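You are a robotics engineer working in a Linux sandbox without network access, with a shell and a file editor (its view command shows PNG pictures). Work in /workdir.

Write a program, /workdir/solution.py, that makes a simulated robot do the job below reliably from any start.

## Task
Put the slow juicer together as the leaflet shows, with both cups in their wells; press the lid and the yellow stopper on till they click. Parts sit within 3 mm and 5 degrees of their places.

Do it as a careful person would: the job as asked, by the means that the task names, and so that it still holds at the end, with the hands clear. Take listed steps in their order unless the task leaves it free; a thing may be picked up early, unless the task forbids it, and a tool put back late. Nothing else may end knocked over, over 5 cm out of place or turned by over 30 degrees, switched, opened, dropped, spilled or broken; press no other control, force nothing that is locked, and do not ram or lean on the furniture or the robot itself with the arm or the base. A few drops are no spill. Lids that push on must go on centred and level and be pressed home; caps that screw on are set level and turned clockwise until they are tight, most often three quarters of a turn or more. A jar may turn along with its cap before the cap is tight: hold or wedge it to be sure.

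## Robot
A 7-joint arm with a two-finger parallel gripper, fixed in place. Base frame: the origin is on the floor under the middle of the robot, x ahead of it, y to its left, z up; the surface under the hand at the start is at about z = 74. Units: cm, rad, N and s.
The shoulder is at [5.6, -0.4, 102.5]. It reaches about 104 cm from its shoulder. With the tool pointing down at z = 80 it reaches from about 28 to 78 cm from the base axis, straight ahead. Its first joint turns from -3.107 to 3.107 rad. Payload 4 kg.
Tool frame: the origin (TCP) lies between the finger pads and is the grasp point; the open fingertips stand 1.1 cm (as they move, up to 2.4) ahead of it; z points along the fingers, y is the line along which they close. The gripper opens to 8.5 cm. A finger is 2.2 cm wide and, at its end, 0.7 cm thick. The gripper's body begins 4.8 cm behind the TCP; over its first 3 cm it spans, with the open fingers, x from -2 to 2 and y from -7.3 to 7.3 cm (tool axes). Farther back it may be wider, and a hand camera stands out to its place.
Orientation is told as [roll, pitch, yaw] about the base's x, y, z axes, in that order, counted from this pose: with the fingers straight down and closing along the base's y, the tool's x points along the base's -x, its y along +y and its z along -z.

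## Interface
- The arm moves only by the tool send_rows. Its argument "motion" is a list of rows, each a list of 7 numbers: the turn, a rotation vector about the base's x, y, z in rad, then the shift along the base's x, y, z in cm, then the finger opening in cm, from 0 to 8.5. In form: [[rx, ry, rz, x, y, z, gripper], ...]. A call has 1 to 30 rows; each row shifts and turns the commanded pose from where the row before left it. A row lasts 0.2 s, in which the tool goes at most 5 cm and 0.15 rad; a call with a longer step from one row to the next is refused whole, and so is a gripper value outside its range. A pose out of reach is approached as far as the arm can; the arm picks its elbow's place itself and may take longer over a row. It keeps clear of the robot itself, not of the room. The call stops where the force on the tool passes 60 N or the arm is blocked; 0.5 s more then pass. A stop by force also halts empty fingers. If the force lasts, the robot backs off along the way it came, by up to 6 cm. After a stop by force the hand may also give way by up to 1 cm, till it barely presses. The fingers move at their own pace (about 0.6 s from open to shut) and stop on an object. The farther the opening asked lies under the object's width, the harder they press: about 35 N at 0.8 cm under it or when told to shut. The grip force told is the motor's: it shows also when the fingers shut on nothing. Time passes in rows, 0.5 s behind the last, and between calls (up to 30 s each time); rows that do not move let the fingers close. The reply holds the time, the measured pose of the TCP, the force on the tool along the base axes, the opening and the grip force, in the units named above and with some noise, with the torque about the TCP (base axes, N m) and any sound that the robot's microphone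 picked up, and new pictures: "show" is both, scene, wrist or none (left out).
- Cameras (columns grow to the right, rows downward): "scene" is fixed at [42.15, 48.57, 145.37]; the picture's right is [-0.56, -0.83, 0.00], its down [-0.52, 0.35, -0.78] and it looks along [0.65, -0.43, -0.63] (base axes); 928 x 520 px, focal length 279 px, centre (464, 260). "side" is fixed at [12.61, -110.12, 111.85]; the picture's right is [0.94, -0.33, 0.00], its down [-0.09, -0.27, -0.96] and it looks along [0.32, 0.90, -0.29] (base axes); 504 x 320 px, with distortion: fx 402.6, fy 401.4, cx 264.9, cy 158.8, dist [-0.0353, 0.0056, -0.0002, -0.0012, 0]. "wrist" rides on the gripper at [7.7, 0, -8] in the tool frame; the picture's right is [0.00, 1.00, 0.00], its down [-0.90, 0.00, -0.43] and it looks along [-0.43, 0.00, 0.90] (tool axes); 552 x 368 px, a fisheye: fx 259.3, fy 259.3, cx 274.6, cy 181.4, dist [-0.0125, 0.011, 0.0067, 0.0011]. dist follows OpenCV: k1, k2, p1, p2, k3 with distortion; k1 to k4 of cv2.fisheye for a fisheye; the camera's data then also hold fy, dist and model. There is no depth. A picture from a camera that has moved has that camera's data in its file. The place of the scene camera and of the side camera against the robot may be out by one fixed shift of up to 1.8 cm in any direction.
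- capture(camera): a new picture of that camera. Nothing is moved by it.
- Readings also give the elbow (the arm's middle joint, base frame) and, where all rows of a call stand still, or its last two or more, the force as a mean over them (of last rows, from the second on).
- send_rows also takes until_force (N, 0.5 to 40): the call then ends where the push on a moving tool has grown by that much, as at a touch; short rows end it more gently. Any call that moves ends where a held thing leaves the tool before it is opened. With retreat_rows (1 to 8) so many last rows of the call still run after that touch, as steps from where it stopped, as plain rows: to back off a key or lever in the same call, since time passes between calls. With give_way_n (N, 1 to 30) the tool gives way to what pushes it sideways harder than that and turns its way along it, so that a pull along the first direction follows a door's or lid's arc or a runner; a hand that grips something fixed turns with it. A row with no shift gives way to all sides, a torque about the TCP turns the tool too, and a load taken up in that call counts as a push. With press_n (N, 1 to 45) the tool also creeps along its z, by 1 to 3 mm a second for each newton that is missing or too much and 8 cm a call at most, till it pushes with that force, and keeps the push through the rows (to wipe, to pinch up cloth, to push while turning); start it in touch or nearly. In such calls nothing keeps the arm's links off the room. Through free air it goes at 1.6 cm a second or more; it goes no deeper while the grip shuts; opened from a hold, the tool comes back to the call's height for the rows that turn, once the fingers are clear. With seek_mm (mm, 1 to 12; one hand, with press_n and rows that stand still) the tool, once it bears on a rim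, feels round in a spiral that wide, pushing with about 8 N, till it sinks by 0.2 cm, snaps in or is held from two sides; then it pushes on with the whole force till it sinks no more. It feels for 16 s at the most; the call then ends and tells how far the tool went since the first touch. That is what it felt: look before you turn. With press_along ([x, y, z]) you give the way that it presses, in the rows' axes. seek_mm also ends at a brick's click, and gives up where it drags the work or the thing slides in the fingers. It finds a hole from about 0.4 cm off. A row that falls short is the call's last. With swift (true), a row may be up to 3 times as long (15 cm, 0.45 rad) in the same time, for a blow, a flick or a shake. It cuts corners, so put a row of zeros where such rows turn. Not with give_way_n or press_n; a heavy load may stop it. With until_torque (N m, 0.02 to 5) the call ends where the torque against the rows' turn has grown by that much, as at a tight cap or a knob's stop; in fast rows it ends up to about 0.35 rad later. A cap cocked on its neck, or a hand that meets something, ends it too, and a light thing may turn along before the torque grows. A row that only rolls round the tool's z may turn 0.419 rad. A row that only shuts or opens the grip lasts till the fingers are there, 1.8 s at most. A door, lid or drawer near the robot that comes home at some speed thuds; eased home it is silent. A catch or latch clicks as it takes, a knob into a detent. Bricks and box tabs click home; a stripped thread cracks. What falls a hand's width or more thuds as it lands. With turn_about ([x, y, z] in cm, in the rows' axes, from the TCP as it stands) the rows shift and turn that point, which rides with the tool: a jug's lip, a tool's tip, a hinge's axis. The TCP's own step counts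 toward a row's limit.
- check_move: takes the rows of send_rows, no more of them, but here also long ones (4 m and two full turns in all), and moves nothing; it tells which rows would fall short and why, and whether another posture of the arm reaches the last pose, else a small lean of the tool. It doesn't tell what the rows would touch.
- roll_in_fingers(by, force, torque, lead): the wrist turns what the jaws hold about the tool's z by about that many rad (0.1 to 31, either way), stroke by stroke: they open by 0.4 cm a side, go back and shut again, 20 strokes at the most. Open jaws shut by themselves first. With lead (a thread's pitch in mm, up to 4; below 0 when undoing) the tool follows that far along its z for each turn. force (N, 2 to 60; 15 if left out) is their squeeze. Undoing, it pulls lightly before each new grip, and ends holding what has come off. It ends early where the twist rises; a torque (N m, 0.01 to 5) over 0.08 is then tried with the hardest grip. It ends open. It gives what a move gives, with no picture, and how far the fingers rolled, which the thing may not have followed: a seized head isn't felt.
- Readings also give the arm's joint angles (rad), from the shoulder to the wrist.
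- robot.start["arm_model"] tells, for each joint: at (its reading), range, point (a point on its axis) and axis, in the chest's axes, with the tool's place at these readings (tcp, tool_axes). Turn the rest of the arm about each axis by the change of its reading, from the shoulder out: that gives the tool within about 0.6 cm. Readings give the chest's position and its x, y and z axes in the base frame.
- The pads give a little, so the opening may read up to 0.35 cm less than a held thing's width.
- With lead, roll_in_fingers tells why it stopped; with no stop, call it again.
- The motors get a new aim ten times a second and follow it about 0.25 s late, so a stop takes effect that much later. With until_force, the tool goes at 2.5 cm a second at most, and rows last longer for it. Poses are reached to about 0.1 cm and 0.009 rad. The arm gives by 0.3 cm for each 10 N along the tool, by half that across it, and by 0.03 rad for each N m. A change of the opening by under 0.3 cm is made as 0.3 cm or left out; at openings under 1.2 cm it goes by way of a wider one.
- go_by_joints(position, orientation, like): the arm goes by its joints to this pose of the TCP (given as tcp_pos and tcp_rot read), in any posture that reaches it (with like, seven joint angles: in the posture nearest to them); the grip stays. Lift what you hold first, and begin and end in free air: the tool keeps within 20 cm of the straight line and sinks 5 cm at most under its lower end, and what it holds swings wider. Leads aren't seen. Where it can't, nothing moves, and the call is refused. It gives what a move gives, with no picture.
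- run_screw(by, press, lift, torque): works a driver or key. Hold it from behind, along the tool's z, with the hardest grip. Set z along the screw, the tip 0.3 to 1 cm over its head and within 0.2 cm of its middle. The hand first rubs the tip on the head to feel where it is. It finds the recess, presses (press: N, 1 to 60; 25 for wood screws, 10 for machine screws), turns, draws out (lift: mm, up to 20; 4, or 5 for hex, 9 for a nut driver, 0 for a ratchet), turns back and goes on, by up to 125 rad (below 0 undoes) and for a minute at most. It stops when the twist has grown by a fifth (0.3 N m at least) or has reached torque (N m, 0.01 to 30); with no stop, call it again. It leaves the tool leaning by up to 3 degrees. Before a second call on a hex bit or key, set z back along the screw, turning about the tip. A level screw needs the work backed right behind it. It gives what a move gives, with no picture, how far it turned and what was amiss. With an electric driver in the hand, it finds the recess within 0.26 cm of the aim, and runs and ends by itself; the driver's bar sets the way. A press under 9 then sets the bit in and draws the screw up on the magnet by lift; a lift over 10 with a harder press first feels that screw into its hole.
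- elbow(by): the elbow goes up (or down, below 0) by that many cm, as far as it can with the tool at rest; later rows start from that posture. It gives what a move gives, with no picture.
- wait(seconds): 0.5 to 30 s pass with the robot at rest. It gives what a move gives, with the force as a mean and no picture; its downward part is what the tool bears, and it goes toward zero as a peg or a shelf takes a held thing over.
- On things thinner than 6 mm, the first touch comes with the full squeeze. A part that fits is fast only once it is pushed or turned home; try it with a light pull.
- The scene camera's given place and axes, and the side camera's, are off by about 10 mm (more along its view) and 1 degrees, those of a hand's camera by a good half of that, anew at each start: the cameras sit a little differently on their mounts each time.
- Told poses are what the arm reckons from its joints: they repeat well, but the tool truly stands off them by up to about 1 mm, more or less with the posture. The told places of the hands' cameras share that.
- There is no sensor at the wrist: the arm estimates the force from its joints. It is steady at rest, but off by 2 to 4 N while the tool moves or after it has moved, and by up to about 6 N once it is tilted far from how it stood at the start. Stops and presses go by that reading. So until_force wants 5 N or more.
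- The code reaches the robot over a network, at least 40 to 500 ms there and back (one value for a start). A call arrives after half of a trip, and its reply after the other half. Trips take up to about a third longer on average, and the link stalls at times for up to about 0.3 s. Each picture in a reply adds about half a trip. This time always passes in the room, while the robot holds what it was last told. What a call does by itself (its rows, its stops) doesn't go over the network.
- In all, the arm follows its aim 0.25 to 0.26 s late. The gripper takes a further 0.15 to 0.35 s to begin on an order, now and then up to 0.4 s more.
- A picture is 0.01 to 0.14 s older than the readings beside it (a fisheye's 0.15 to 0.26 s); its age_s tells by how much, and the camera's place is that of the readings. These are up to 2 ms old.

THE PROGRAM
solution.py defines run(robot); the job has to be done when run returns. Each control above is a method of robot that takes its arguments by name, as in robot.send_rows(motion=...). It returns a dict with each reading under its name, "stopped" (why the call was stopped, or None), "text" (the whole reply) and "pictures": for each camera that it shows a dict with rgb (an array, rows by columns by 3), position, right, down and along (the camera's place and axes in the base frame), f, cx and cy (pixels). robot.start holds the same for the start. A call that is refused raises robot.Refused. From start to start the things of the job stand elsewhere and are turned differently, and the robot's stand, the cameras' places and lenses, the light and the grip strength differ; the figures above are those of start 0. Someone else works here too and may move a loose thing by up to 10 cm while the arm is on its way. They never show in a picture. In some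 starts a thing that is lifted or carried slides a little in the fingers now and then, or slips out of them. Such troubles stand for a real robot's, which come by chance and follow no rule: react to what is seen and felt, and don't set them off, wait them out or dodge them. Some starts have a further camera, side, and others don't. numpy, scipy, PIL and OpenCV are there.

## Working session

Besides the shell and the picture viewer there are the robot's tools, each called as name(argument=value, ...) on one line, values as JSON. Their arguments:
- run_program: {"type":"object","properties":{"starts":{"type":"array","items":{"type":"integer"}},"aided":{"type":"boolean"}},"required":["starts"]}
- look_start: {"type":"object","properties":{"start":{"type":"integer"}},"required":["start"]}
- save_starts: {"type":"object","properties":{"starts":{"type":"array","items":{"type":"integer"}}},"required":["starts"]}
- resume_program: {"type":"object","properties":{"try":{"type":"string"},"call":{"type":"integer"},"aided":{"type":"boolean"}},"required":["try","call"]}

Start 0 reads:
t: 0.0
tcp_pos: [35.14, -29.67, 106.11]
tcp_rot: [0.0, 0.0, 0.0]
contact_force: [0.0, 0.0, 0.0]
wrist_torque: [0.0, 0.0, 0.0]
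gripper_width: 8.52
gripper_force: 0.1
joint angles: [-0.791, 0.258, 0.01, 1.508, -0.003, 1.375, -2.34]
elbow: [13.2, -7.99, 143.2]
chest position: [-0.01, -0.01, 102.48]
chest axes: [[1.0, -0.0002, 0.0], [0.0002, 1.0, 0.0], [0.0, 0.0, 1.0]]
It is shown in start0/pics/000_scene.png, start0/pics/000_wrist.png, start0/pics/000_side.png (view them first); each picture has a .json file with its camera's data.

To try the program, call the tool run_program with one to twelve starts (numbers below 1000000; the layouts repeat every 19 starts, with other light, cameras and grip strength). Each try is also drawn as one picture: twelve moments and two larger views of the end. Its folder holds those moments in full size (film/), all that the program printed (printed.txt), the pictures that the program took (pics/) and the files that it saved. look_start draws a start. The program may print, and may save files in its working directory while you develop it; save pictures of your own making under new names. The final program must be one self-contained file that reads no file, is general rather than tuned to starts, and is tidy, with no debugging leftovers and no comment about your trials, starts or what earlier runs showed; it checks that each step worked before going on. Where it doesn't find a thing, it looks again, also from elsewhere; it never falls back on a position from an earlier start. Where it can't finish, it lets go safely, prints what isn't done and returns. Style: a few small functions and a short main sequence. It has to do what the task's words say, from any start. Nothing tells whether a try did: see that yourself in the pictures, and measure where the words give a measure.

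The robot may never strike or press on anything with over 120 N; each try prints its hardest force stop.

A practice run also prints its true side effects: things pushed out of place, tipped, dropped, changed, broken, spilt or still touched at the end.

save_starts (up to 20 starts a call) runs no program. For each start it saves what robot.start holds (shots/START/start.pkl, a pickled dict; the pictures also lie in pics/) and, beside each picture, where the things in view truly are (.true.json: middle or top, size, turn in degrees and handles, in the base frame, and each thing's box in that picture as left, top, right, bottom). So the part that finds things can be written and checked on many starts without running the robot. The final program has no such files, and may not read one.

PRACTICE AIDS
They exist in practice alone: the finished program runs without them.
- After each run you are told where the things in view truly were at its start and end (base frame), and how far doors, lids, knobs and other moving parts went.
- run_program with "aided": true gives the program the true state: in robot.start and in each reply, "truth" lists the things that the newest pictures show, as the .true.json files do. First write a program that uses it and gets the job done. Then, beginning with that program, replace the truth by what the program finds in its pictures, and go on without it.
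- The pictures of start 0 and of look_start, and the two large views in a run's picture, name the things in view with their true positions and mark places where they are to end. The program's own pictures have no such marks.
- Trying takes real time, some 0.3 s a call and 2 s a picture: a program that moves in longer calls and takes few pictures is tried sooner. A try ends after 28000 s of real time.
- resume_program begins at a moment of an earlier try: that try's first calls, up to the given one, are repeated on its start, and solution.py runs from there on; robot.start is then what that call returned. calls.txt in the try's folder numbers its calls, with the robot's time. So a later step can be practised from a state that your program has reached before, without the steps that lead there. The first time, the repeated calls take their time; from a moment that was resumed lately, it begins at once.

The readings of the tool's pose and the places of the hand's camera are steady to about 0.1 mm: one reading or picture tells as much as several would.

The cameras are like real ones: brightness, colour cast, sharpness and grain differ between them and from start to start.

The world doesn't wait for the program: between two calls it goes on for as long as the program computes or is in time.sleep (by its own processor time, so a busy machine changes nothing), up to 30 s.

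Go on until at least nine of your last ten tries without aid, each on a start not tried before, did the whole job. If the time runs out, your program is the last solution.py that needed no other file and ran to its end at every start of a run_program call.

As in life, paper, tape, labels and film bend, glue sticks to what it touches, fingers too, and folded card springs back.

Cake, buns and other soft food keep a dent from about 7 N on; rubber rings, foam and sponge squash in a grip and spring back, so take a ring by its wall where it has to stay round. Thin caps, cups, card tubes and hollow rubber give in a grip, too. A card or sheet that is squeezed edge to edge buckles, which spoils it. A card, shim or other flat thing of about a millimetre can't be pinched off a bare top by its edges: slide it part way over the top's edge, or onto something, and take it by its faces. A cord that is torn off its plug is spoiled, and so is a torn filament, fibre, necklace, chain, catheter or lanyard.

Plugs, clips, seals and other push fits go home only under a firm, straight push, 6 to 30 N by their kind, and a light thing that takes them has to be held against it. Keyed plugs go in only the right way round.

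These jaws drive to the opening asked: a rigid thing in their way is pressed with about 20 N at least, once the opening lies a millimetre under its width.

```bash
cd /workdir; ls -laR . | head -50; cat start0/pics/*.json; nproc; free -g; python3 -V; pip list 2>/dev/null
```

```text
.:
total 16
drwxr-xr-x  4 agent agent 4096 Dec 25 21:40 .
drwxr-xr-x 22 root  root  4096 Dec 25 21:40 ..
drwxr-xr-x  2 agent agent 4096 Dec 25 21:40 pics
drwxr-xr-x  3 agent agent 4096 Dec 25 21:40 start0

./pics:
total 8
drwxr-xr-x 2 agent agent 4096 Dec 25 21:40 .
drwxr-xr-x 4 agent agent 4096 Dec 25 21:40 ..

./start0:
total 12
drwxr-xr-x 3 agent agent 4096 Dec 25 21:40 .
drwxr-xr-x 4 agent agent 4096 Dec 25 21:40 ..
drwxr-xr-x 2 agent agent 4096 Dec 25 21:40 pics

./start0/pics:
total 1512
drwxr-xr-x 2 agent agent   4096 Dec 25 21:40 .
drwxr-xr-x 3 agent agent   4096 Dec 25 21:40 ..
-rw-r--r-- 1 agent agent    197 Jan  1  1970 000_scene.json
-rw-r--r-- 1 agent agent 900680 Jan  1  1970 000_scene.png
-rw-r--r-- 1 agent agent    275 Jan  1  1970 000_side.json
-rw-r--r-- 1 agent agent 269460 Jan  1  1970 000_side.png
-rw-r--r-- 1 agent agent    268 Jan  1  1970 000_wrist.json
-rw-r--r-- 1 agent agent 356088 Jan  1  1970 000_wrist.png
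{"position": [42.15, 48.57, 145.37], "right": [-0.5569, -0.8306, 0.0], "down": [-0.5207, 0.3491, -0.7791], "along": [0.6471, -0.4338, -0.6269], "f": 278.8, "cx": 464.0, "cy": 260.0, "age_s": 0.086}{"position": [12.61, -110.12, 111.85], "right": [0.944, -0.3298, 0.0], "down": [-0.0946, -0.2707, -0.958], "along": [0.316, 0.9044, -0.2868], "f": 402.6, "cx": 264.9, "cy": 158.8, "fy": 401.4, "dist": [-0.0353, 0.0056, -0.0002, -0.0012, 0], "model": "radial", "age_s": 0.115}{"position": [27.38, -29.69, 114.13], "right": [0.0012, 1.0, 0.0009], "down": [0.9022, -0.0015, 0.4314], "along": [0.4314, 0.0002, -0.9022], "f": 259.3, "cx": 274.6, "cy": 181.4, "fy": 259.3, "dist": [-0.0125, 0.011, 0.0067, 0.0011], "model": "fisheye", "age_s": 0.21}2
               total        used        free      shared  buff/cache   available
Mem:               3           0           3           0           0           3
Swap:              0           0           0
Python 3.13.15
```

View /workdir/start0/pics/000_scene.png

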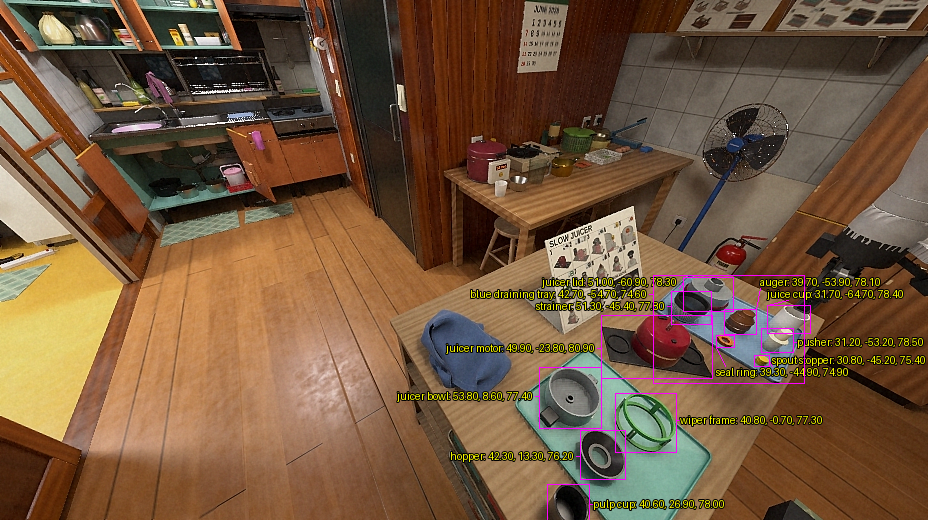

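View /workdir/start0/pics/000_wrist.png

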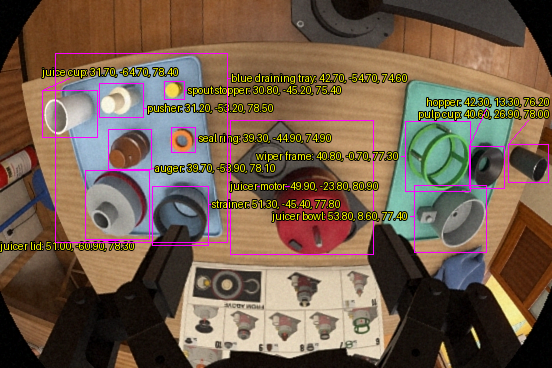

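View /workdir/start0/pics/000_side.png

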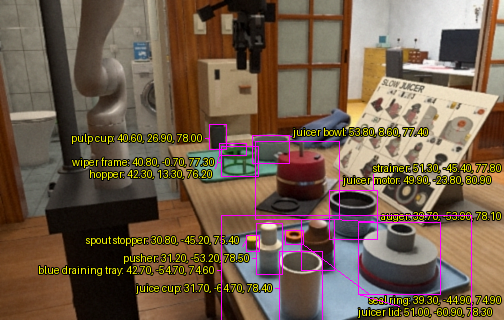

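save_starts(starts=[0,1,2,3,4,5,6,7,8,9,10,11,12,13,14,15,16,17,18])

```text
shots/0: start.pkl, pics/000_scene.true.json, pics/000_wrist.true.json, pics/000_side.true.json
shots/1: start.pkl, pics/000_scene.true.json, pics/000_wrist.true.json, pics/000_side.true.json
shots/2: start.pkl, pics/000_scene.true.json, pics/000_wrist.true.json, pics/000_side.true.json
shots/3: start.pkl, pics/000_scene.true.json, pics/000_wrist.true.json, pics/000_side.true.json
shots/4: start.pkl, pics/000_scene.true.json, pics/000_wrist.true.json, pics/000_side.true.json
shots/5: start.pkl, pics/000_scene.true.json, pics/000_wrist.true.json, pics/000_side.true.json
shots/6: start.pkl, pics/000_scene.true.json, pics/000_wrist.true.json, pics/000_side.true.json
shots/7: start.pkl, pics/000_scene.true.json, pics/000_wrist.true.json, pics/000_side.true.json
shots/8: start.pkl, pics/000_scene.true.json, pics/000_wrist.true.json, pics/000_side.true.json
shots/9: start.pkl, pics/000_scene.true.json, pics/000_wrist.true.json, pics/000_side.true.json
shots/10: start.pkl, pics/000_scene.true.json, pics/000_wrist.true.json, pics/000_side.true.json
shots/11: start.pkl, pics/000_scene.true.json, pics/000_wrist.true.json, pics/000_side.true.json
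shots/12: start.pkl, pics/000_scene.true.json, pics/000_wrist.true.json, pics/000_side.true.json
shots/13: start.pkl, pics/000_scene.true.json, pics/000_wrist.true.json, pics/000_side.true.json
shots/14: start.pkl, pics/000_scene.true.json, pics/000_wrist.true.json, pics/000_side.true.json
shots/15: start.pkl, pics/000_scene.true.json, pics/000_wrist.true.json, pics/000_side.true.json
shots/16: start.pkl, pics/000_scene.true.json, pics/000_wrist.true.json, pics/000_side.true.json
shots/17: start.pkl, pics/000_scene.true.json, pics/000_wrist.true.json, pics/000_side.true.json
shots/18: start.pkl, pics/000_scene.true.json, pics/000_wrist.true.json, pics/000_side.true.json
```

look_start(start=1)

```text
t: 0.0
tcp_pos: [48.46, 24.63, 106.2]
tcp_rot: [0.0, 0.0, 0.0]
contact_force: [0.0, 0.0, 0.0]
wrist_torque: [0.0, 0.0, 0.0]
gripper_width: 8.51
gripper_force: 0.0
joint angles: [0.281, 0.471, -0.408, 1.232, 0.183, 1.475, 2.473]
elbow: [24.3, 4.69, 140.08]
chest position: [-0.01, -0.01, 102.49]
chest axes: [[1.0, 0.0004, 0.0], [-0.0004, 1.0, 0.0], [0.0, 0.0, 1.0]]
pictures: runs/002_start1/pics/000_scene.png, runs/002_start1/pics/000_wrist.png, runs/002_start1/pics/000_side.png
```

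```bash
cd /workdir; ls -R shots/0 runs; cat shots/0/pics/000_wrist.true.json; echo; python3 -c "
import pickle
d=pickle.load(open('shots/0/start.pkl','rb'))
for k,v in d.items():
    if k=='pictures':
        for c,p in v.items(): print(c,{a:(b.shape if hasattr(b,'shape') else b) for a,b in p.items()})
    else: print(k,v)
"; python3 -c "
import cv2,scipy,numpy,PIL; print(cv2.__version__,scipy.__version__,numpy.__version__,PIL.__version__)"; python3 -c "import matplotlib"; python3 -c "import torch"; python3 -c "import sklearn"; which gcc g++ cc
```

```text
runs:
002_start1

runs/002_start1:
pics

runs/002_start1/pics:
000_scene.json
000_scene.png
000_side.json
000_side.png
000_wrist.json
000_wrist.png

shots/0:
pics
start.pkl

shots/0/pics:
000_scene.json
000_scene.png
000_scene.true.json
000_side.json
000_side.png
000_side.true.json
000_wrist.json
000_wrist.png
000_wrist.true.json
{"time_s": 0.0, "things": [{"name": "juicer motor", "centre": [49.9, -23.8, 80.9], "size": [26.4, 12.4, 13.9], "yaw": 45.0, "tilt": 0, "foot_top_z": [74.0, 87.9], "box": [230, 120, 373, 254]}, {"name": "juice cup", "centre": [31.7, -64.7, 78.4], "size": [5.8, 5.7, 8.0], "yaw": -87.0, "tilt": 0, "foot_top_z": [74.4, 82.4], "box": [42, 90, 97, 137]}, {"name": "pulp cup", "centre": [40.6, 26.9, 78.0], "size": [5.8, 5.7, 8.0], "yaw": -128.0, "tilt": 0, "foot_top_z": [74.0, 82.0], "box": [508, 144, 548, 182]}, {"name": "juicer bowl", "centre": [53.8, 8.6, 77.4], "size": [18.4, 11.8, 6.0], "yaw": -90.0, "tilt": 0, "foot_top_z": [74.4, 80.4], "box": [414, 185, 486, 252]}, {"name": "seal ring", "centre": [39.3, -44.9, 74.9], "size": [3.8, 3.8, 1.1], "yaw": -87.0, "tilt": 0, "foot_top_z": [74.4, 75.5], "box": [171, 127, 195, 152]}, {"name": "wiper frame", "centre": [40.8, -0.7, 77.3], "size": [10.8,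 10.8, 5.8], "yaw": -90.0, "tilt": 0, "foot_top_z": [74.4, 80.2], "box": [405, 121, 470, 191]}, {"name": "strainer", "centre": [51.3, -45.4, 77.8], "size": [9.1, 9.1, 6.9], "yaw": 69.0, "tilt": 0, "foot_top_z": [74.4, 81.3], "box": [152, 186, 208, 245]}, {"name": "auger", "centre": [39.7, -53.9, 78.1], "size": [5.4, 5.4, 7.4], "yaw": -87.0, "tilt": 0, "foot_top_z": [74.4, 81.8], "box": [108, 129, 151, 169]}, {"name": "hopper", "centre": [42.3, 13.3, 76.2], "size": [8.8, 8.8, 3.6], "yaw": -90.0, "tilt": 0, "foot_top_z": [74.4, 78.0], "box": [469, 146, 504, 188]}, {"name": "pusher", "centre": [31.2, -53.2, 78.5], "size": [4.2, 4.2, 8.2], "yaw": -87.0, "tilt": 0, "foot_top_z": [74.4, 82.6], "box": [99, 83, 143, 117]}, {"name": "juicer lid", "centre": [51.0, -60.9, 78.3], "size": [12.8, 12.8, 7.8], "yaw": -87.0, "tilt": 0, "foot_top_z": [74.4, 82.2], "box": [85, 170, 149, 239]}, {"name": "spout stopper", "centre": [30.8, -45.2, 75.4], "size": [2.3, 2.3, 2.0], "yaw": -87.0, "tilt": 0, "foot_top_z": [74.4, 76.4], "box": [164, 81, 184, 99]}, {"name": "blue draining tray", "centre": [42.7, -54.7, 74.6], "size": [29.0, 33.0, 1.3], "yaw": -87.0, "tilt": 0, "foot_top_z": [74.0, 75.3], "box": [55, 53, 227, 242]}]}
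stopped None
text t: 0.0
tcp_pos: [35.14, -29.67, 106.11]
tcp_rot: [0.0, 0.0, 0.0]
contact_force: [0.0, 0.0, 0.0]
wrist_torque: [0.0, 0.0, 0.0]
gripper_width: 8.52
gripper_force: 0.1
joint angles: [-0.791, 0.258, 0.01, 1.508, -0.003, 1.375, -2.34]
elbow: [13.2, -7.99, 143.2]
chest position: [-0.01, -0.01, 102.48]
chest axes: [[1.0, -0.0002, 0.0], [0.0002, 1.0, 0.0], [0.0, 0.0, 1.0]]
t 0.0
tcp_pos [35.14, -29.67, 106.11]
tcp_rot [0.0, 0.0, 0.0]
contact_force [0.0, 0.0, 0.0]
wrist_torque [0.0, 0.0, 0.0]
gripper_width 8.52
gripper_force 0.1
joint angles [-0.791, 0.258, 0.01, 1.508, -0.003, 1.375, -2.34]
elbow [13.2, -7.99, 143.2]
chest position [-0.01, -0.01, 102.48]
chest axes [[1.0, -0.0002, 0.0], [0.0002, 1.0, 0.0], [0.0, 0.0, 1.0]]
scene {'position': (3,), 'right': (3,), 'down': (3,), 'along': (3,), 'f': 278.8, 'cx': 464.0, 'cy': 260.0, 'age_s': 0.086, 'rgb': (520, 928, 3)}
wrist {'position': (3,), 'right': (3,), 'down': (3,), 'along': (3,), 'f': 259.3, 'cx': 274.6, 'cy': 181.4, 'fy': 259.3, 'dist': (4,), 'model': 'fisheye', 'age_s': 0.21, 'rgb': (368, 552, 3)}
side {'position': (3,), 'right': (3,), 'down': (3,), 'along': (3,), 'f': 402.6, 'cx': 264.9, 'cy': 158.8, 'fy': 401.4, 'dist': (5,), 'model': 'radial', 'age_s': 0.115, 'rgb': (320, 504, 3)}
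arm_model {'at': [-0.79081, 0.25761, 0.01012, 1.50814, -0.00279, 1.37514, -2.34084], 'range': [[-3.05433, 3.05433], [-2.19911, 2.19911], [-3.05433, 3.05433], [0.03491, 2.53073], [-3.05433, 3.05433], [-2.04204, 2.04204], [-3.05433, 3.05433]], 'point': [[6.0, 0.0, -12.84], [5.62, -0.38, 0.0], [8.93, -4.64, 20.34], [13.16, -8.01, 40.69], [27.85, -22.25, 36.65], [35.1, -29.7, 34.59], [35.12, -29.69, 17.85]], 'axis': [[0.0, 0.0, 1.0], [0.7109, 0.7033, 0.0], [-0.1792, 0.1812, -0.967], [0.7178, 0.6963, -0.0026], [-0.6827, 0.7045, 0.1937], [0.7182, 0.6959, 0.0002], [-0.0006, 0.0003, 1.0]], 'slides': [False, False, False, False, False, False, False], 'tcp': [35.13, -29.69, 3.64], 'tool_axes': [[-1.0, 0.0005, -0.0006], [0.0005, 1.0, -0.0003], [0.0006, -0.0003, -1.0]]}
4.12.0 1.16.1 2.3.5 12.3.0Traceback (most recent call last):
  File "<string>", line 1, in <module>
    import matplotlib
ModuleNotFoundError: No module named 'matplotlib'
Traceback (most recent call last):
  File "<string>", line 1, in <module>
    import torch
ModuleNotFoundError: No module named 'torch'
Traceback (most recent call last):
  File "<string>", line 1, in <module>
    import sklearn
ModuleNotFoundError: No module named 'sklearn'
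which: no gcc in (/usr/local/sbin:/usr/local/bin:/usr/sbin:/usr/bin:/sbin:/bin)
which: no g++ in (/usr/local/sbin:/usr/local/bin:/usr/sbin:/usr/bin:/sbin:/bin)
which: no cc in (/usr/local/sbin:/usr/local/bin:/usr/sbin:/usr/bin:/sbin:/bin)
```

View /workdir/runs/002_start1/pics/000_scene.png

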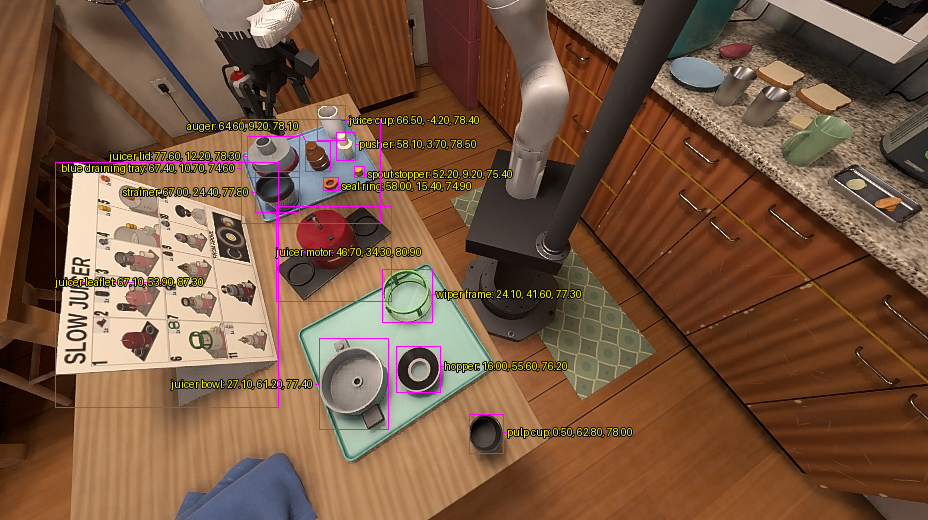

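View /workdir/runs/002_start1/pics/000_wrist.png

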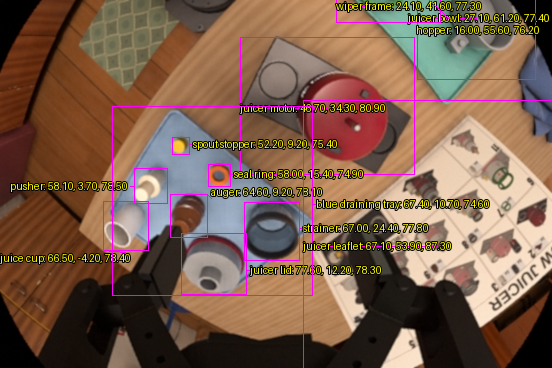

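```bash
cd /workdir; cat > tools_truth.py <<'E'
import json,glob,pickle
def truth(s):
    T={}
    for f in glob.glob(f'/workdir/shots/{s}/pics/*.true.json'):
        for t in json.load(open(f))['things']: T[t['name']]=t
    return T
E
python3 -c "
from tools_truth import *
import numpy as np
for s in range(19):
    T=truth(s); d=pickle.load(open(f'shots/{s}/start.pkl','rb'))
    print('==',s,d['tcp_pos'],d['tcp_rot'],list(d['pictures']),{c:(p['rgb'].shape,p['f']) for c,p in d['pictures'].items()})
    for n,t in sorted(T.items()):
        print('   %-20s'%n,t['centre'],t['size'],t['yaw'],t['tilt'],t['foot_top_z'],'r=%.1f'%np.hypot(t['centre'][0]-5.6,t['centre'][1]),{k:v for k,v in t.items() if k not in('name','centre','size','yaw','tilt','foot_top_z','box')})
" > /tmp/all.txt; head -85 /tmp/all.txt; grep == /tmp/all.txt
python3 -c "
import pickle,cv2,numpy as np
ims=[cv2.resize(pickle.load(open(f'shots/{s}/start.pkl','rb'))['pictures']['wrist']['rgb'],(414,276),interpolation=cv2.INTER_AREA) for s in range(19)]
ims.append(ims[0]*0)
cv2.imwrite('/tmp/w.png',np.vstack([np.hstack(ims[i*4:i*4+4]) for i in range(5)])[...,::-1])
ims=[cv2.resize(pickle.load(open(f'shots/{s}/start.pkl','rb'))['pictures']['scene']['rgb'],(464,260),interpolation=cv2.INTER_AREA) for s in range(19)]
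ims.append(ims[0]*0)
cv2.imwrite('/tmp/s.png',np.vstack([np.hstack(ims[i*4:i*4+4]) for i in range(5)])[...,::-1])
"
```

```text
== 0 [35.14, -29.67, 106.11] [0.0, 0.0, 0.0] ['scene', 'wrist', 'side'] {'scene': ((520, 928, 3), 278.8), 'wrist': ((368, 552, 3), 259.3), 'side': ((320, 504, 3), 402.6)}
   auger                [39.7, -53.9, 78.1] [5.4, 5.4, 7.4] -87.0 0 [74.4, 81.8] r=63.8 {}
   blue draining tray   [42.7, -54.7, 74.6] [29.0, 33.0, 1.3] -87.0 0 [74.0, 75.3] r=66.1 {}
   hopper               [42.3, 13.3, 76.2] [8.8, 8.8, 3.6] -90.0 0 [74.4, 78.0] r=39.0 {}
   juice cup            [31.7, -64.7, 78.4] [5.8, 5.7, 8.0] -87.0 0 [74.4, 82.4] r=69.8 {}
   juicer bowl          [53.8, 8.6, 77.4] [18.4, 11.8, 6.0] -90.0 0 [74.4, 80.4] r=49.0 {}
   juicer lid           [51.0, -60.9, 78.3] [12.8, 12.8, 7.8] -87.0 0 [74.4, 82.2] r=76.0 {}
   juicer motor         [49.9, -23.8, 80.9] [26.4, 12.4, 13.9] 45.0 0 [74.0, 87.9] r=50.3 {}
   pulp cup             [40.6, 26.9, 78.0] [5.8, 5.7, 8.0] -128.0 0 [74.0, 82.0] r=44.1 {}
   pusher               [31.2, -53.2, 78.5] [4.2, 4.2, 8.2] -87.0 0 [74.4, 82.6] r=59.0 {}
   seal ring            [39.3, -44.9, 74.9] [3.8, 3.8, 1.1] -87.0 0 [74.4, 75.5] r=56.1 {}
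   spout stopper        [30.8, -45.2, 75.4] [2.3, 2.3, 2.0] -87.0 0 [74.4, 76.4] r=51.8 {}
   strainer             [51.3, -45.4, 77.8] [9.1, 9.1, 6.9] 69.0 0 [74.4, 81.3] r=64.4 {}
   wiper frame          [40.8, -0.7, 77.3] [10.8, 10.8, 5.8] -90.0 0 [74.4, 80.2] r=35.2 {}
== 1 [48.46, 24.63, 106.2] [0.0, 0.0, 0.0] ['scene', 'wrist', 'side'] {'scene': ((520, 928, 3), 318.0), 'wrist': ((368, 552, 3), 259.3), 'side': ((320, 504, 3), 427.7)}
   auger                [64.6, 9.2, 78.1] [5.4, 5.4, 7.4] -43.0 0 [74.4, 81.8] r=59.7 {}
   blue draining tray   [67.4, 10.7, 74.6] [29.0, 33.0, 1.3] -43.0 0 [74.0, 75.3] r=62.7 {}
   hopper               [16.0, 55.6, 76.2] [8.8, 8.8, 3.6] -41.0 0 [74.4, 78.0] r=56.6 {}
   juice cup            [66.5, -4.2, 78.4] [5.8, 5.7, 8.0] -43.0 0 [74.4, 82.4] r=61.0 {}
   juicer bowl          [27.1, 61.2, 77.4] [18.4, 11.8, 6.0] -41.0 0 [74.4, 80.4] r=64.9 {}
   juicer leaflet       [67.1, 53.9, 87.3] [42.0, 19.3, 26.5] -46.0 0 [74.0, 100.5] r=81.8 {}
   juicer lid           [77.6, 12.2, 78.3] [12.8, 12.8, 7.8] -43.0 0 [74.4, 82.2] r=73.0 {}
   juicer motor         [46.7, 34.3, 80.9] [26.4, 12.4, 13.9] 63.0 0 [74.0, 87.9] r=53.5 {}
   pulp cup             [0.5, 62.8, 78.0] [5.8, 5.7, 8.0] -175.0 0 [74.0, 82.0] r=63.0 {}
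   pusher               [58.1, 3.7, 78.5] [4.2, 4.2, 8.2] -43.0 0 [74.4, 82.6] r=52.6 {}
   seal ring            [58.0, 15.4, 74.9] [3.8, 3.8, 1.1] -43.0 0 [74.4, 75.5] r=54.6 {}
   spout stopper        [52.2, 9.2, 75.4] [2.3, 2.3, 2.0] -43.0 0 [74.4, 76.4] r=47.5 {}
   strainer             [67.0, 24.4, 77.8] [9.1, 9.1, 6.9] 75.0 0 [74.4, 81.3] r=66.1 {}
   wiper frame          [24.1, 41.6, 77.3] [10.8, 10.8, 5.8] -125.0 0 [74.4, 80.2] r=45.5 {}
== 2 [53.28, 4.15, 103.46] [0.0, 0.0, 0.002] ['scene', 'wrist', 'side'] {'scene': ((520, 928, 3), 341.8), 'wrist': ((368, 552, 3), 259.3), 'side': ((320, 504, 3), 427.7)}
   auger                [72.9, 0.2, 78.1] [5.4, 5.4, 7.4] -44.0 0 [74.4, 81.8] r=67.3 {}
   blue draining tray   [75.7, 1.7, 74.6] [29.0, 33.0, 1.3] -44.0 0 [74.0, 75.3] r=70.1 {}
   hopper               [27.6, 46.4, 76.2] [8.8, 8.8, 3.6] -45.0 0 [74.4, 78.0] r=51.4 {}
   juice cup            [74.5, -13.2, 78.4] [5.8, 5.7, 8.0] -44.0 0 [74.4, 82.4] r=70.2 {}
   juicer bowl          [39.0, 51.2, 77.4] [18.4, 11.8, 6.0] -45.0 0 [74.4, 80.4] r=61.1 {}
   juicer lid           [85.9, 2.9, 78.3] [12.8, 12.8, 7.8] -44.0 0 [74.4, 82.2] r=80.4 {}
   juicer motor         [58.4, 24.7, 80.9] [26.4, 12.4, 13.9] -130.0 0 [74.0, 87.9] r=58.3 {}
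   pulp cup             [9.8, 48.2, 78.0] [5.8, 5.7, 8.0] 117.0 0 [74.0, 82.0] r=48.4 {}
   pusher               [66.2, -5.1, 78.5] [4.2, 4.2, 8.2] -44.0 0 [74.4, 82.6] r=60.8 {}
   seal ring            [66.5, 6.5, 74.9] [3.8, 3.8, 1.1] -44.0 0 [74.4, 75.5] r=61.2 {}
   spout stopper        [60.5, 0.4, 75.4] [2.3, 2.3, 2.0] -44.0 0 [74.4, 76.4] r=54.9 {}
   strainer             [75.2, 13.9, 77.8] [9.1, 9.1, 6.9] 141.0 0 [74.4, 81.3] r=71.0 {}
   wiper frame          [35.6, 32.6, 77.3] [10.8, 10.8, 5.8] 85.0 0 [74.4, 80.2] r=44.3 {}
== 3 [45.63, 5.48, 104.35] [0.0, 0.0, 0.002] ['scene', 'wrist', 'side'] {'scene': ((520, 928, 3), 346.2), 'wrist': ((368, 552, 3), 259.3), 'side': ((320, 504, 3), 391.0)}
   auger                [70.6, -3.2, 78.1] [5.4, 5.4, 7.4] -46.0 0 [74.4, 81.8] r=65.1 {}
   blue draining tray   [73.4, -1.9, 74.6] [29.0, 33.0, 1.3] -46.0 0 [74.0, 75.3] r=67.8 {}
   hopper               [22.1, 44.1, 76.2] [8.8, 8.8, 3.6] -45.0 0 [74.4, 78.0] r=47.1 {}
   juice cup            [71.7, -16.7, 78.4] [5.8, 5.7, 8.0] -46.0 0 [74.4, 82.4] r=68.2 {}
   juicer bowl          [33.5, 49.0, 77.4] [18.4, 11.8, 6.0] -45.0 0 [74.4, 80.4] r=56.4 {}
   juicer lid           [83.7, -1.0, 78.3] [12.8, 12.8, 7.8] -46.0 0 [74.4, 82.2] r=78.1 {}
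   juicer motor         [51.3, 18.8, 80.9] [26.4, 12.4, 13.9] -113.0 0 [74.0, 87.9] r=49.4 {}
   pulp cup             [14.0, 39.4, 78.4] [5.8, 5.7, 8.0] -45.0 0 [74.4, 82.4] r=40.3 {}
   pusher               [63.7, -8.4, 78.5] [4.2, 4.2, 8.2] -46.0 0 [74.4, 82.6] r=58.7 {}
   seal ring            [64.3, 3.3, 74.9] [3.8, 3.8, 1.1] -46.0 0 [74.4, 75.5] r=58.8 {}
   spout stopper        [58.2, -2.6, 75.4] [2.3, 2.3, 2.0] -46.0 0 [74.4, 76.4] r=52.7 {}
   strainer             [71.0, 10.1, 77.8] [9.1, 9.1, 6.9] 140.0 0 [74.4, 81.3] r=66.2 {}
   wiper frame          [31.6, 31.5, 77.3] [10.8, 10.8, 5.8] -59.0 0 [74.4, 80.2] r=40.8 {}
== 4 [44.33, -12.31, 106.1] [0.0, 0.0, 0.0] ['scene', 'wrist', 'side'] {'scene': ((520, 928, 3), 340.7), 'wrist': ((368, 552, 3), 259.3), 'side': ((320, 504, 3), 427.7)}
   auger                [42.0, -50.3, 78.1] [5.4, 5.4, 7.4] -92.0 0 [74.4, 81.8] r=62.1 {}
   hopper               [42.3, 13.3, 76.2] [8.8, 8.8, 3.6] -90.0 0 [74.4, 78.0] r=39.0 {}
   juice cup            [33.1, -60.5, 78.4] [5.8, 5.7, 8.0] -92.0 0 [74.4, 82.4] r=66.5 {}
   juicer bowl          [53.8, 8.6, 77.4] [18.4, 11.8, 6.0] -90.0 0 [74.4, 80.4] r=49.0 {}
   juicer leaflet       [75.9, -20.4, 87.3] [42.0, 19.3, 26.5] -85.0 0 [74.0, 100.5] r=73.2 {}
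   juicer lid           [52.7, -58.2, 78.3] [12.8, 12.8, 7.8] -92.0 0 [74.4, 82.2] r=74.9 {}
   juicer motor         [42.4, -23.0, 80.9] [26.4, 12.4, 13.9] -175.0 0 [74.0, 87.9] r=43.4 {}
   pulp cup             [45.3, 29.1, 78.0] [5.8, 5.7, 8.0] -119.0 0 [74.0, 82.0] r=49.2 {}
   pusher               [33.5, -49.0, 78.5] [4.2, 4.2, 8.2] -92.0 0 [74.4, 82.6] r=56.4 {}
   seal ring            [42.3, -41.4, 74.9] [3.8, 3.8, 1.1] -92.0 0 [74.4, 75.5] r=55.3 {}
   spout stopper        [33.8, -41.0, 75.4] [2.3, 2.3, 2.0] -92.0 0 [74.4, 76.4] r=49.8 {}
   strainer             [54.9, -45.6, 77.8] [9.1, 9.1, 6.9] 81.0 0 [74.4, 81.3] r=67.2 {}
   teal draining tray   [44.8, 6.3, 74.6] [29.0, 33.0, 1.3] -90.0 0 [74.0, 75.3] r=39.7 {}
   wiper frame          [40.8, -0.7, 77.3] [10.8, 10.8, 5.8] -90.0 0 [74.4, 80.2] r=35.2 {}
== 5 [45.55, -6.34, 104.52] [0.002, -0.001, 0.0] ['scene', 'wrist', 'side'] {'scene': ((520, 928, 3), 380.9), 'wrist': ((368, 552, 3), 259.3), 'side': ((320, 504, 3), 400.3)}
   auger                [38.9, -57.6, 78.1] [5.4, 5.4, 7.4] -89.0 0 [74.4, 81.8] r=66.5 {}
   hopper               [33.7, 13.1, 76.2] [8.8, 8.8, 3.6] 81.0 0 [74.4, 78.0] r=31.0 {}
   juice cup            [30.5, -68.2, 78.4] [5.8, 5.7, 8.0] -89.0 0 [74.4, 82.4] r=72.6 {}
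   juicer bowl          [50.6, 8.9, 77.4] [18.4, 11.8, 6.0] -87.0 0 [74.4, 80.4] r=45.9 {}
   juicer leaflet       [71.8, -25.4, 87.3] [42.0, 19.3, 26.5] -91.0 0 [74.0, 100.5] r=70.9 {}
   juicer lid           [50.0, -65.0, 78.3] [12.8, 12.8, 7.8] -89.0 0 [74.4, 82.2] r=78.7 {}
   juicer motor         [35.9, -24.5, 80.9] [26.4, 12.4, 13.9] 19.0 0 [74.0, 87.9] r=39.0 {}
   pulp cup             [35.2, 23.6, 78.0] [5.8, 5.7, 8.0] -3.0 0 [74.0, 82.0] r=37.9 {}
   pusher               [30.4, -56.7, 78.5] [4.2, 4.2, 8.2] -89.0 0 [74.4, 82.6] r=61.9 {}
   seal ring            [38.8, -48.6, 74.9] [3.8, 3.8, 1.1] -89.0 0 [74.4, 75.5] r=58.9 {}
   spout stopper        [30.3, -48.7, 75.4] [2.3, 2.3, 2.0] -89.0 0 [74.4, 76.4] r=54.6 {}
   strainer             [50.8, -48.6, 77.8] [9.1, 9.1, 6.9] 23.0 0 [74.4, 81.3] r=66.4 {}
== 0 [35.14, -29.67, 106.11] [0.0, 0.0, 0.0] ['scene', 'wrist', 'side'] {'scene': ((520, 928, 3), 278.8), 'wrist': ((368, 552, 3), 259.3), 'side': ((320, 504, 3), 402.6)}
== 1 [48.46, 24.63, 106.2] [0.0, 0.0, 0.0] ['scene', 'wrist', 'side'] {'scene': ((520, 928, 3), 318.0), 'wrist': ((368, 552, 3), 259.3), 'side': ((320, 504, 3), 427.7)}
== 2 [53.28, 4.15, 103.46] [0.0, 0.0, 0.002] ['scene', 'wrist', 'side'] {'scene': ((520, 928, 3), 341.8), 'wrist': ((368, 552, 3), 259.3), 'side': ((320, 504, 3), 427.7)}
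== 3 [45.63, 5.48, 104.35] [0.0, 0.0, 0.002] ['scene', 'wrist', 'side'] {'scene': ((520, 928, 3), 346.2), 'wrist': ((368, 552, 3), 259.3), 'side': ((320, 504, 3), 391.0)}
== 4 [44.33, -12.31, 106.1] [0.0, 0.0, 0.0] ['scene', 'wrist', 'side'] {'scene': ((520, 928, 3), 340.7), 'wrist': ((368, 552, 3), 259.3), 'side': ((320, 504, 3), 427.7)}
== 5 [45.55, -6.34, 104.52] [0.002, -0.001, 0.0] ['scene', 'wrist', 'side'] {'scene': ((520, 928, 3), 380.9), 'wrist': ((368, 552, 3), 259.3), 'side': ((320, 504, 3), 400.3)}
== 6 [28.12, 36.74, 108.71] [0.002, 0.0, 0.0] ['scene', 'wrist', 'side'] {'scene': ((520, 928, 3), 288.3), 'wrist': ((368, 552, 3), 259.3), 'side': ((320, 504, 3), 404.1)}
== 7 [44.95, 9.82, 109.99] [0.0, 0.0, -0.002] ['scene', 'wrist', 'side'] {'scene': ((520, 928, 3), 324.8), 'wrist': ((368, 552, 3), 259.3), 'side': ((320, 504, 3), 427.0)}
== 8 [45.22, 8.1, 112.44] [0.0, 0.002, 0.002] ['scene', 'wrist', 'side'] {'scene': ((520, 928, 3), 351.3), 'wrist': ((368, 552, 3), 259.3), 'side': ((320, 504, 3), 402.6)}
== 9 [49.11, 12.17, 103.91] [0.0, 0.0, 0.0] ['scene', 'wrist', 'side'] {'scene': ((520, 928, 3), 326.1), 'wrist': ((368, 552, 3), 259.3), 'side': ((320, 504, 3), 382.9)}Traceback (most recent call last):
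  File "<string>", line 8, in <module>
    print('   %-20s'%n,t['centre'],t['size'],t['yaw'],t['tilt'],t['foot_top_z'],'r=%.1f'%np.hypot(t['centre'][0]-5.6,t['centre'][1]),{k:v for k,v in t.items() if k not in('name','centre','size','yaw','tilt','foot_top_z','box')})
                                   ~^^^^^^^^
KeyError: 'size'
```

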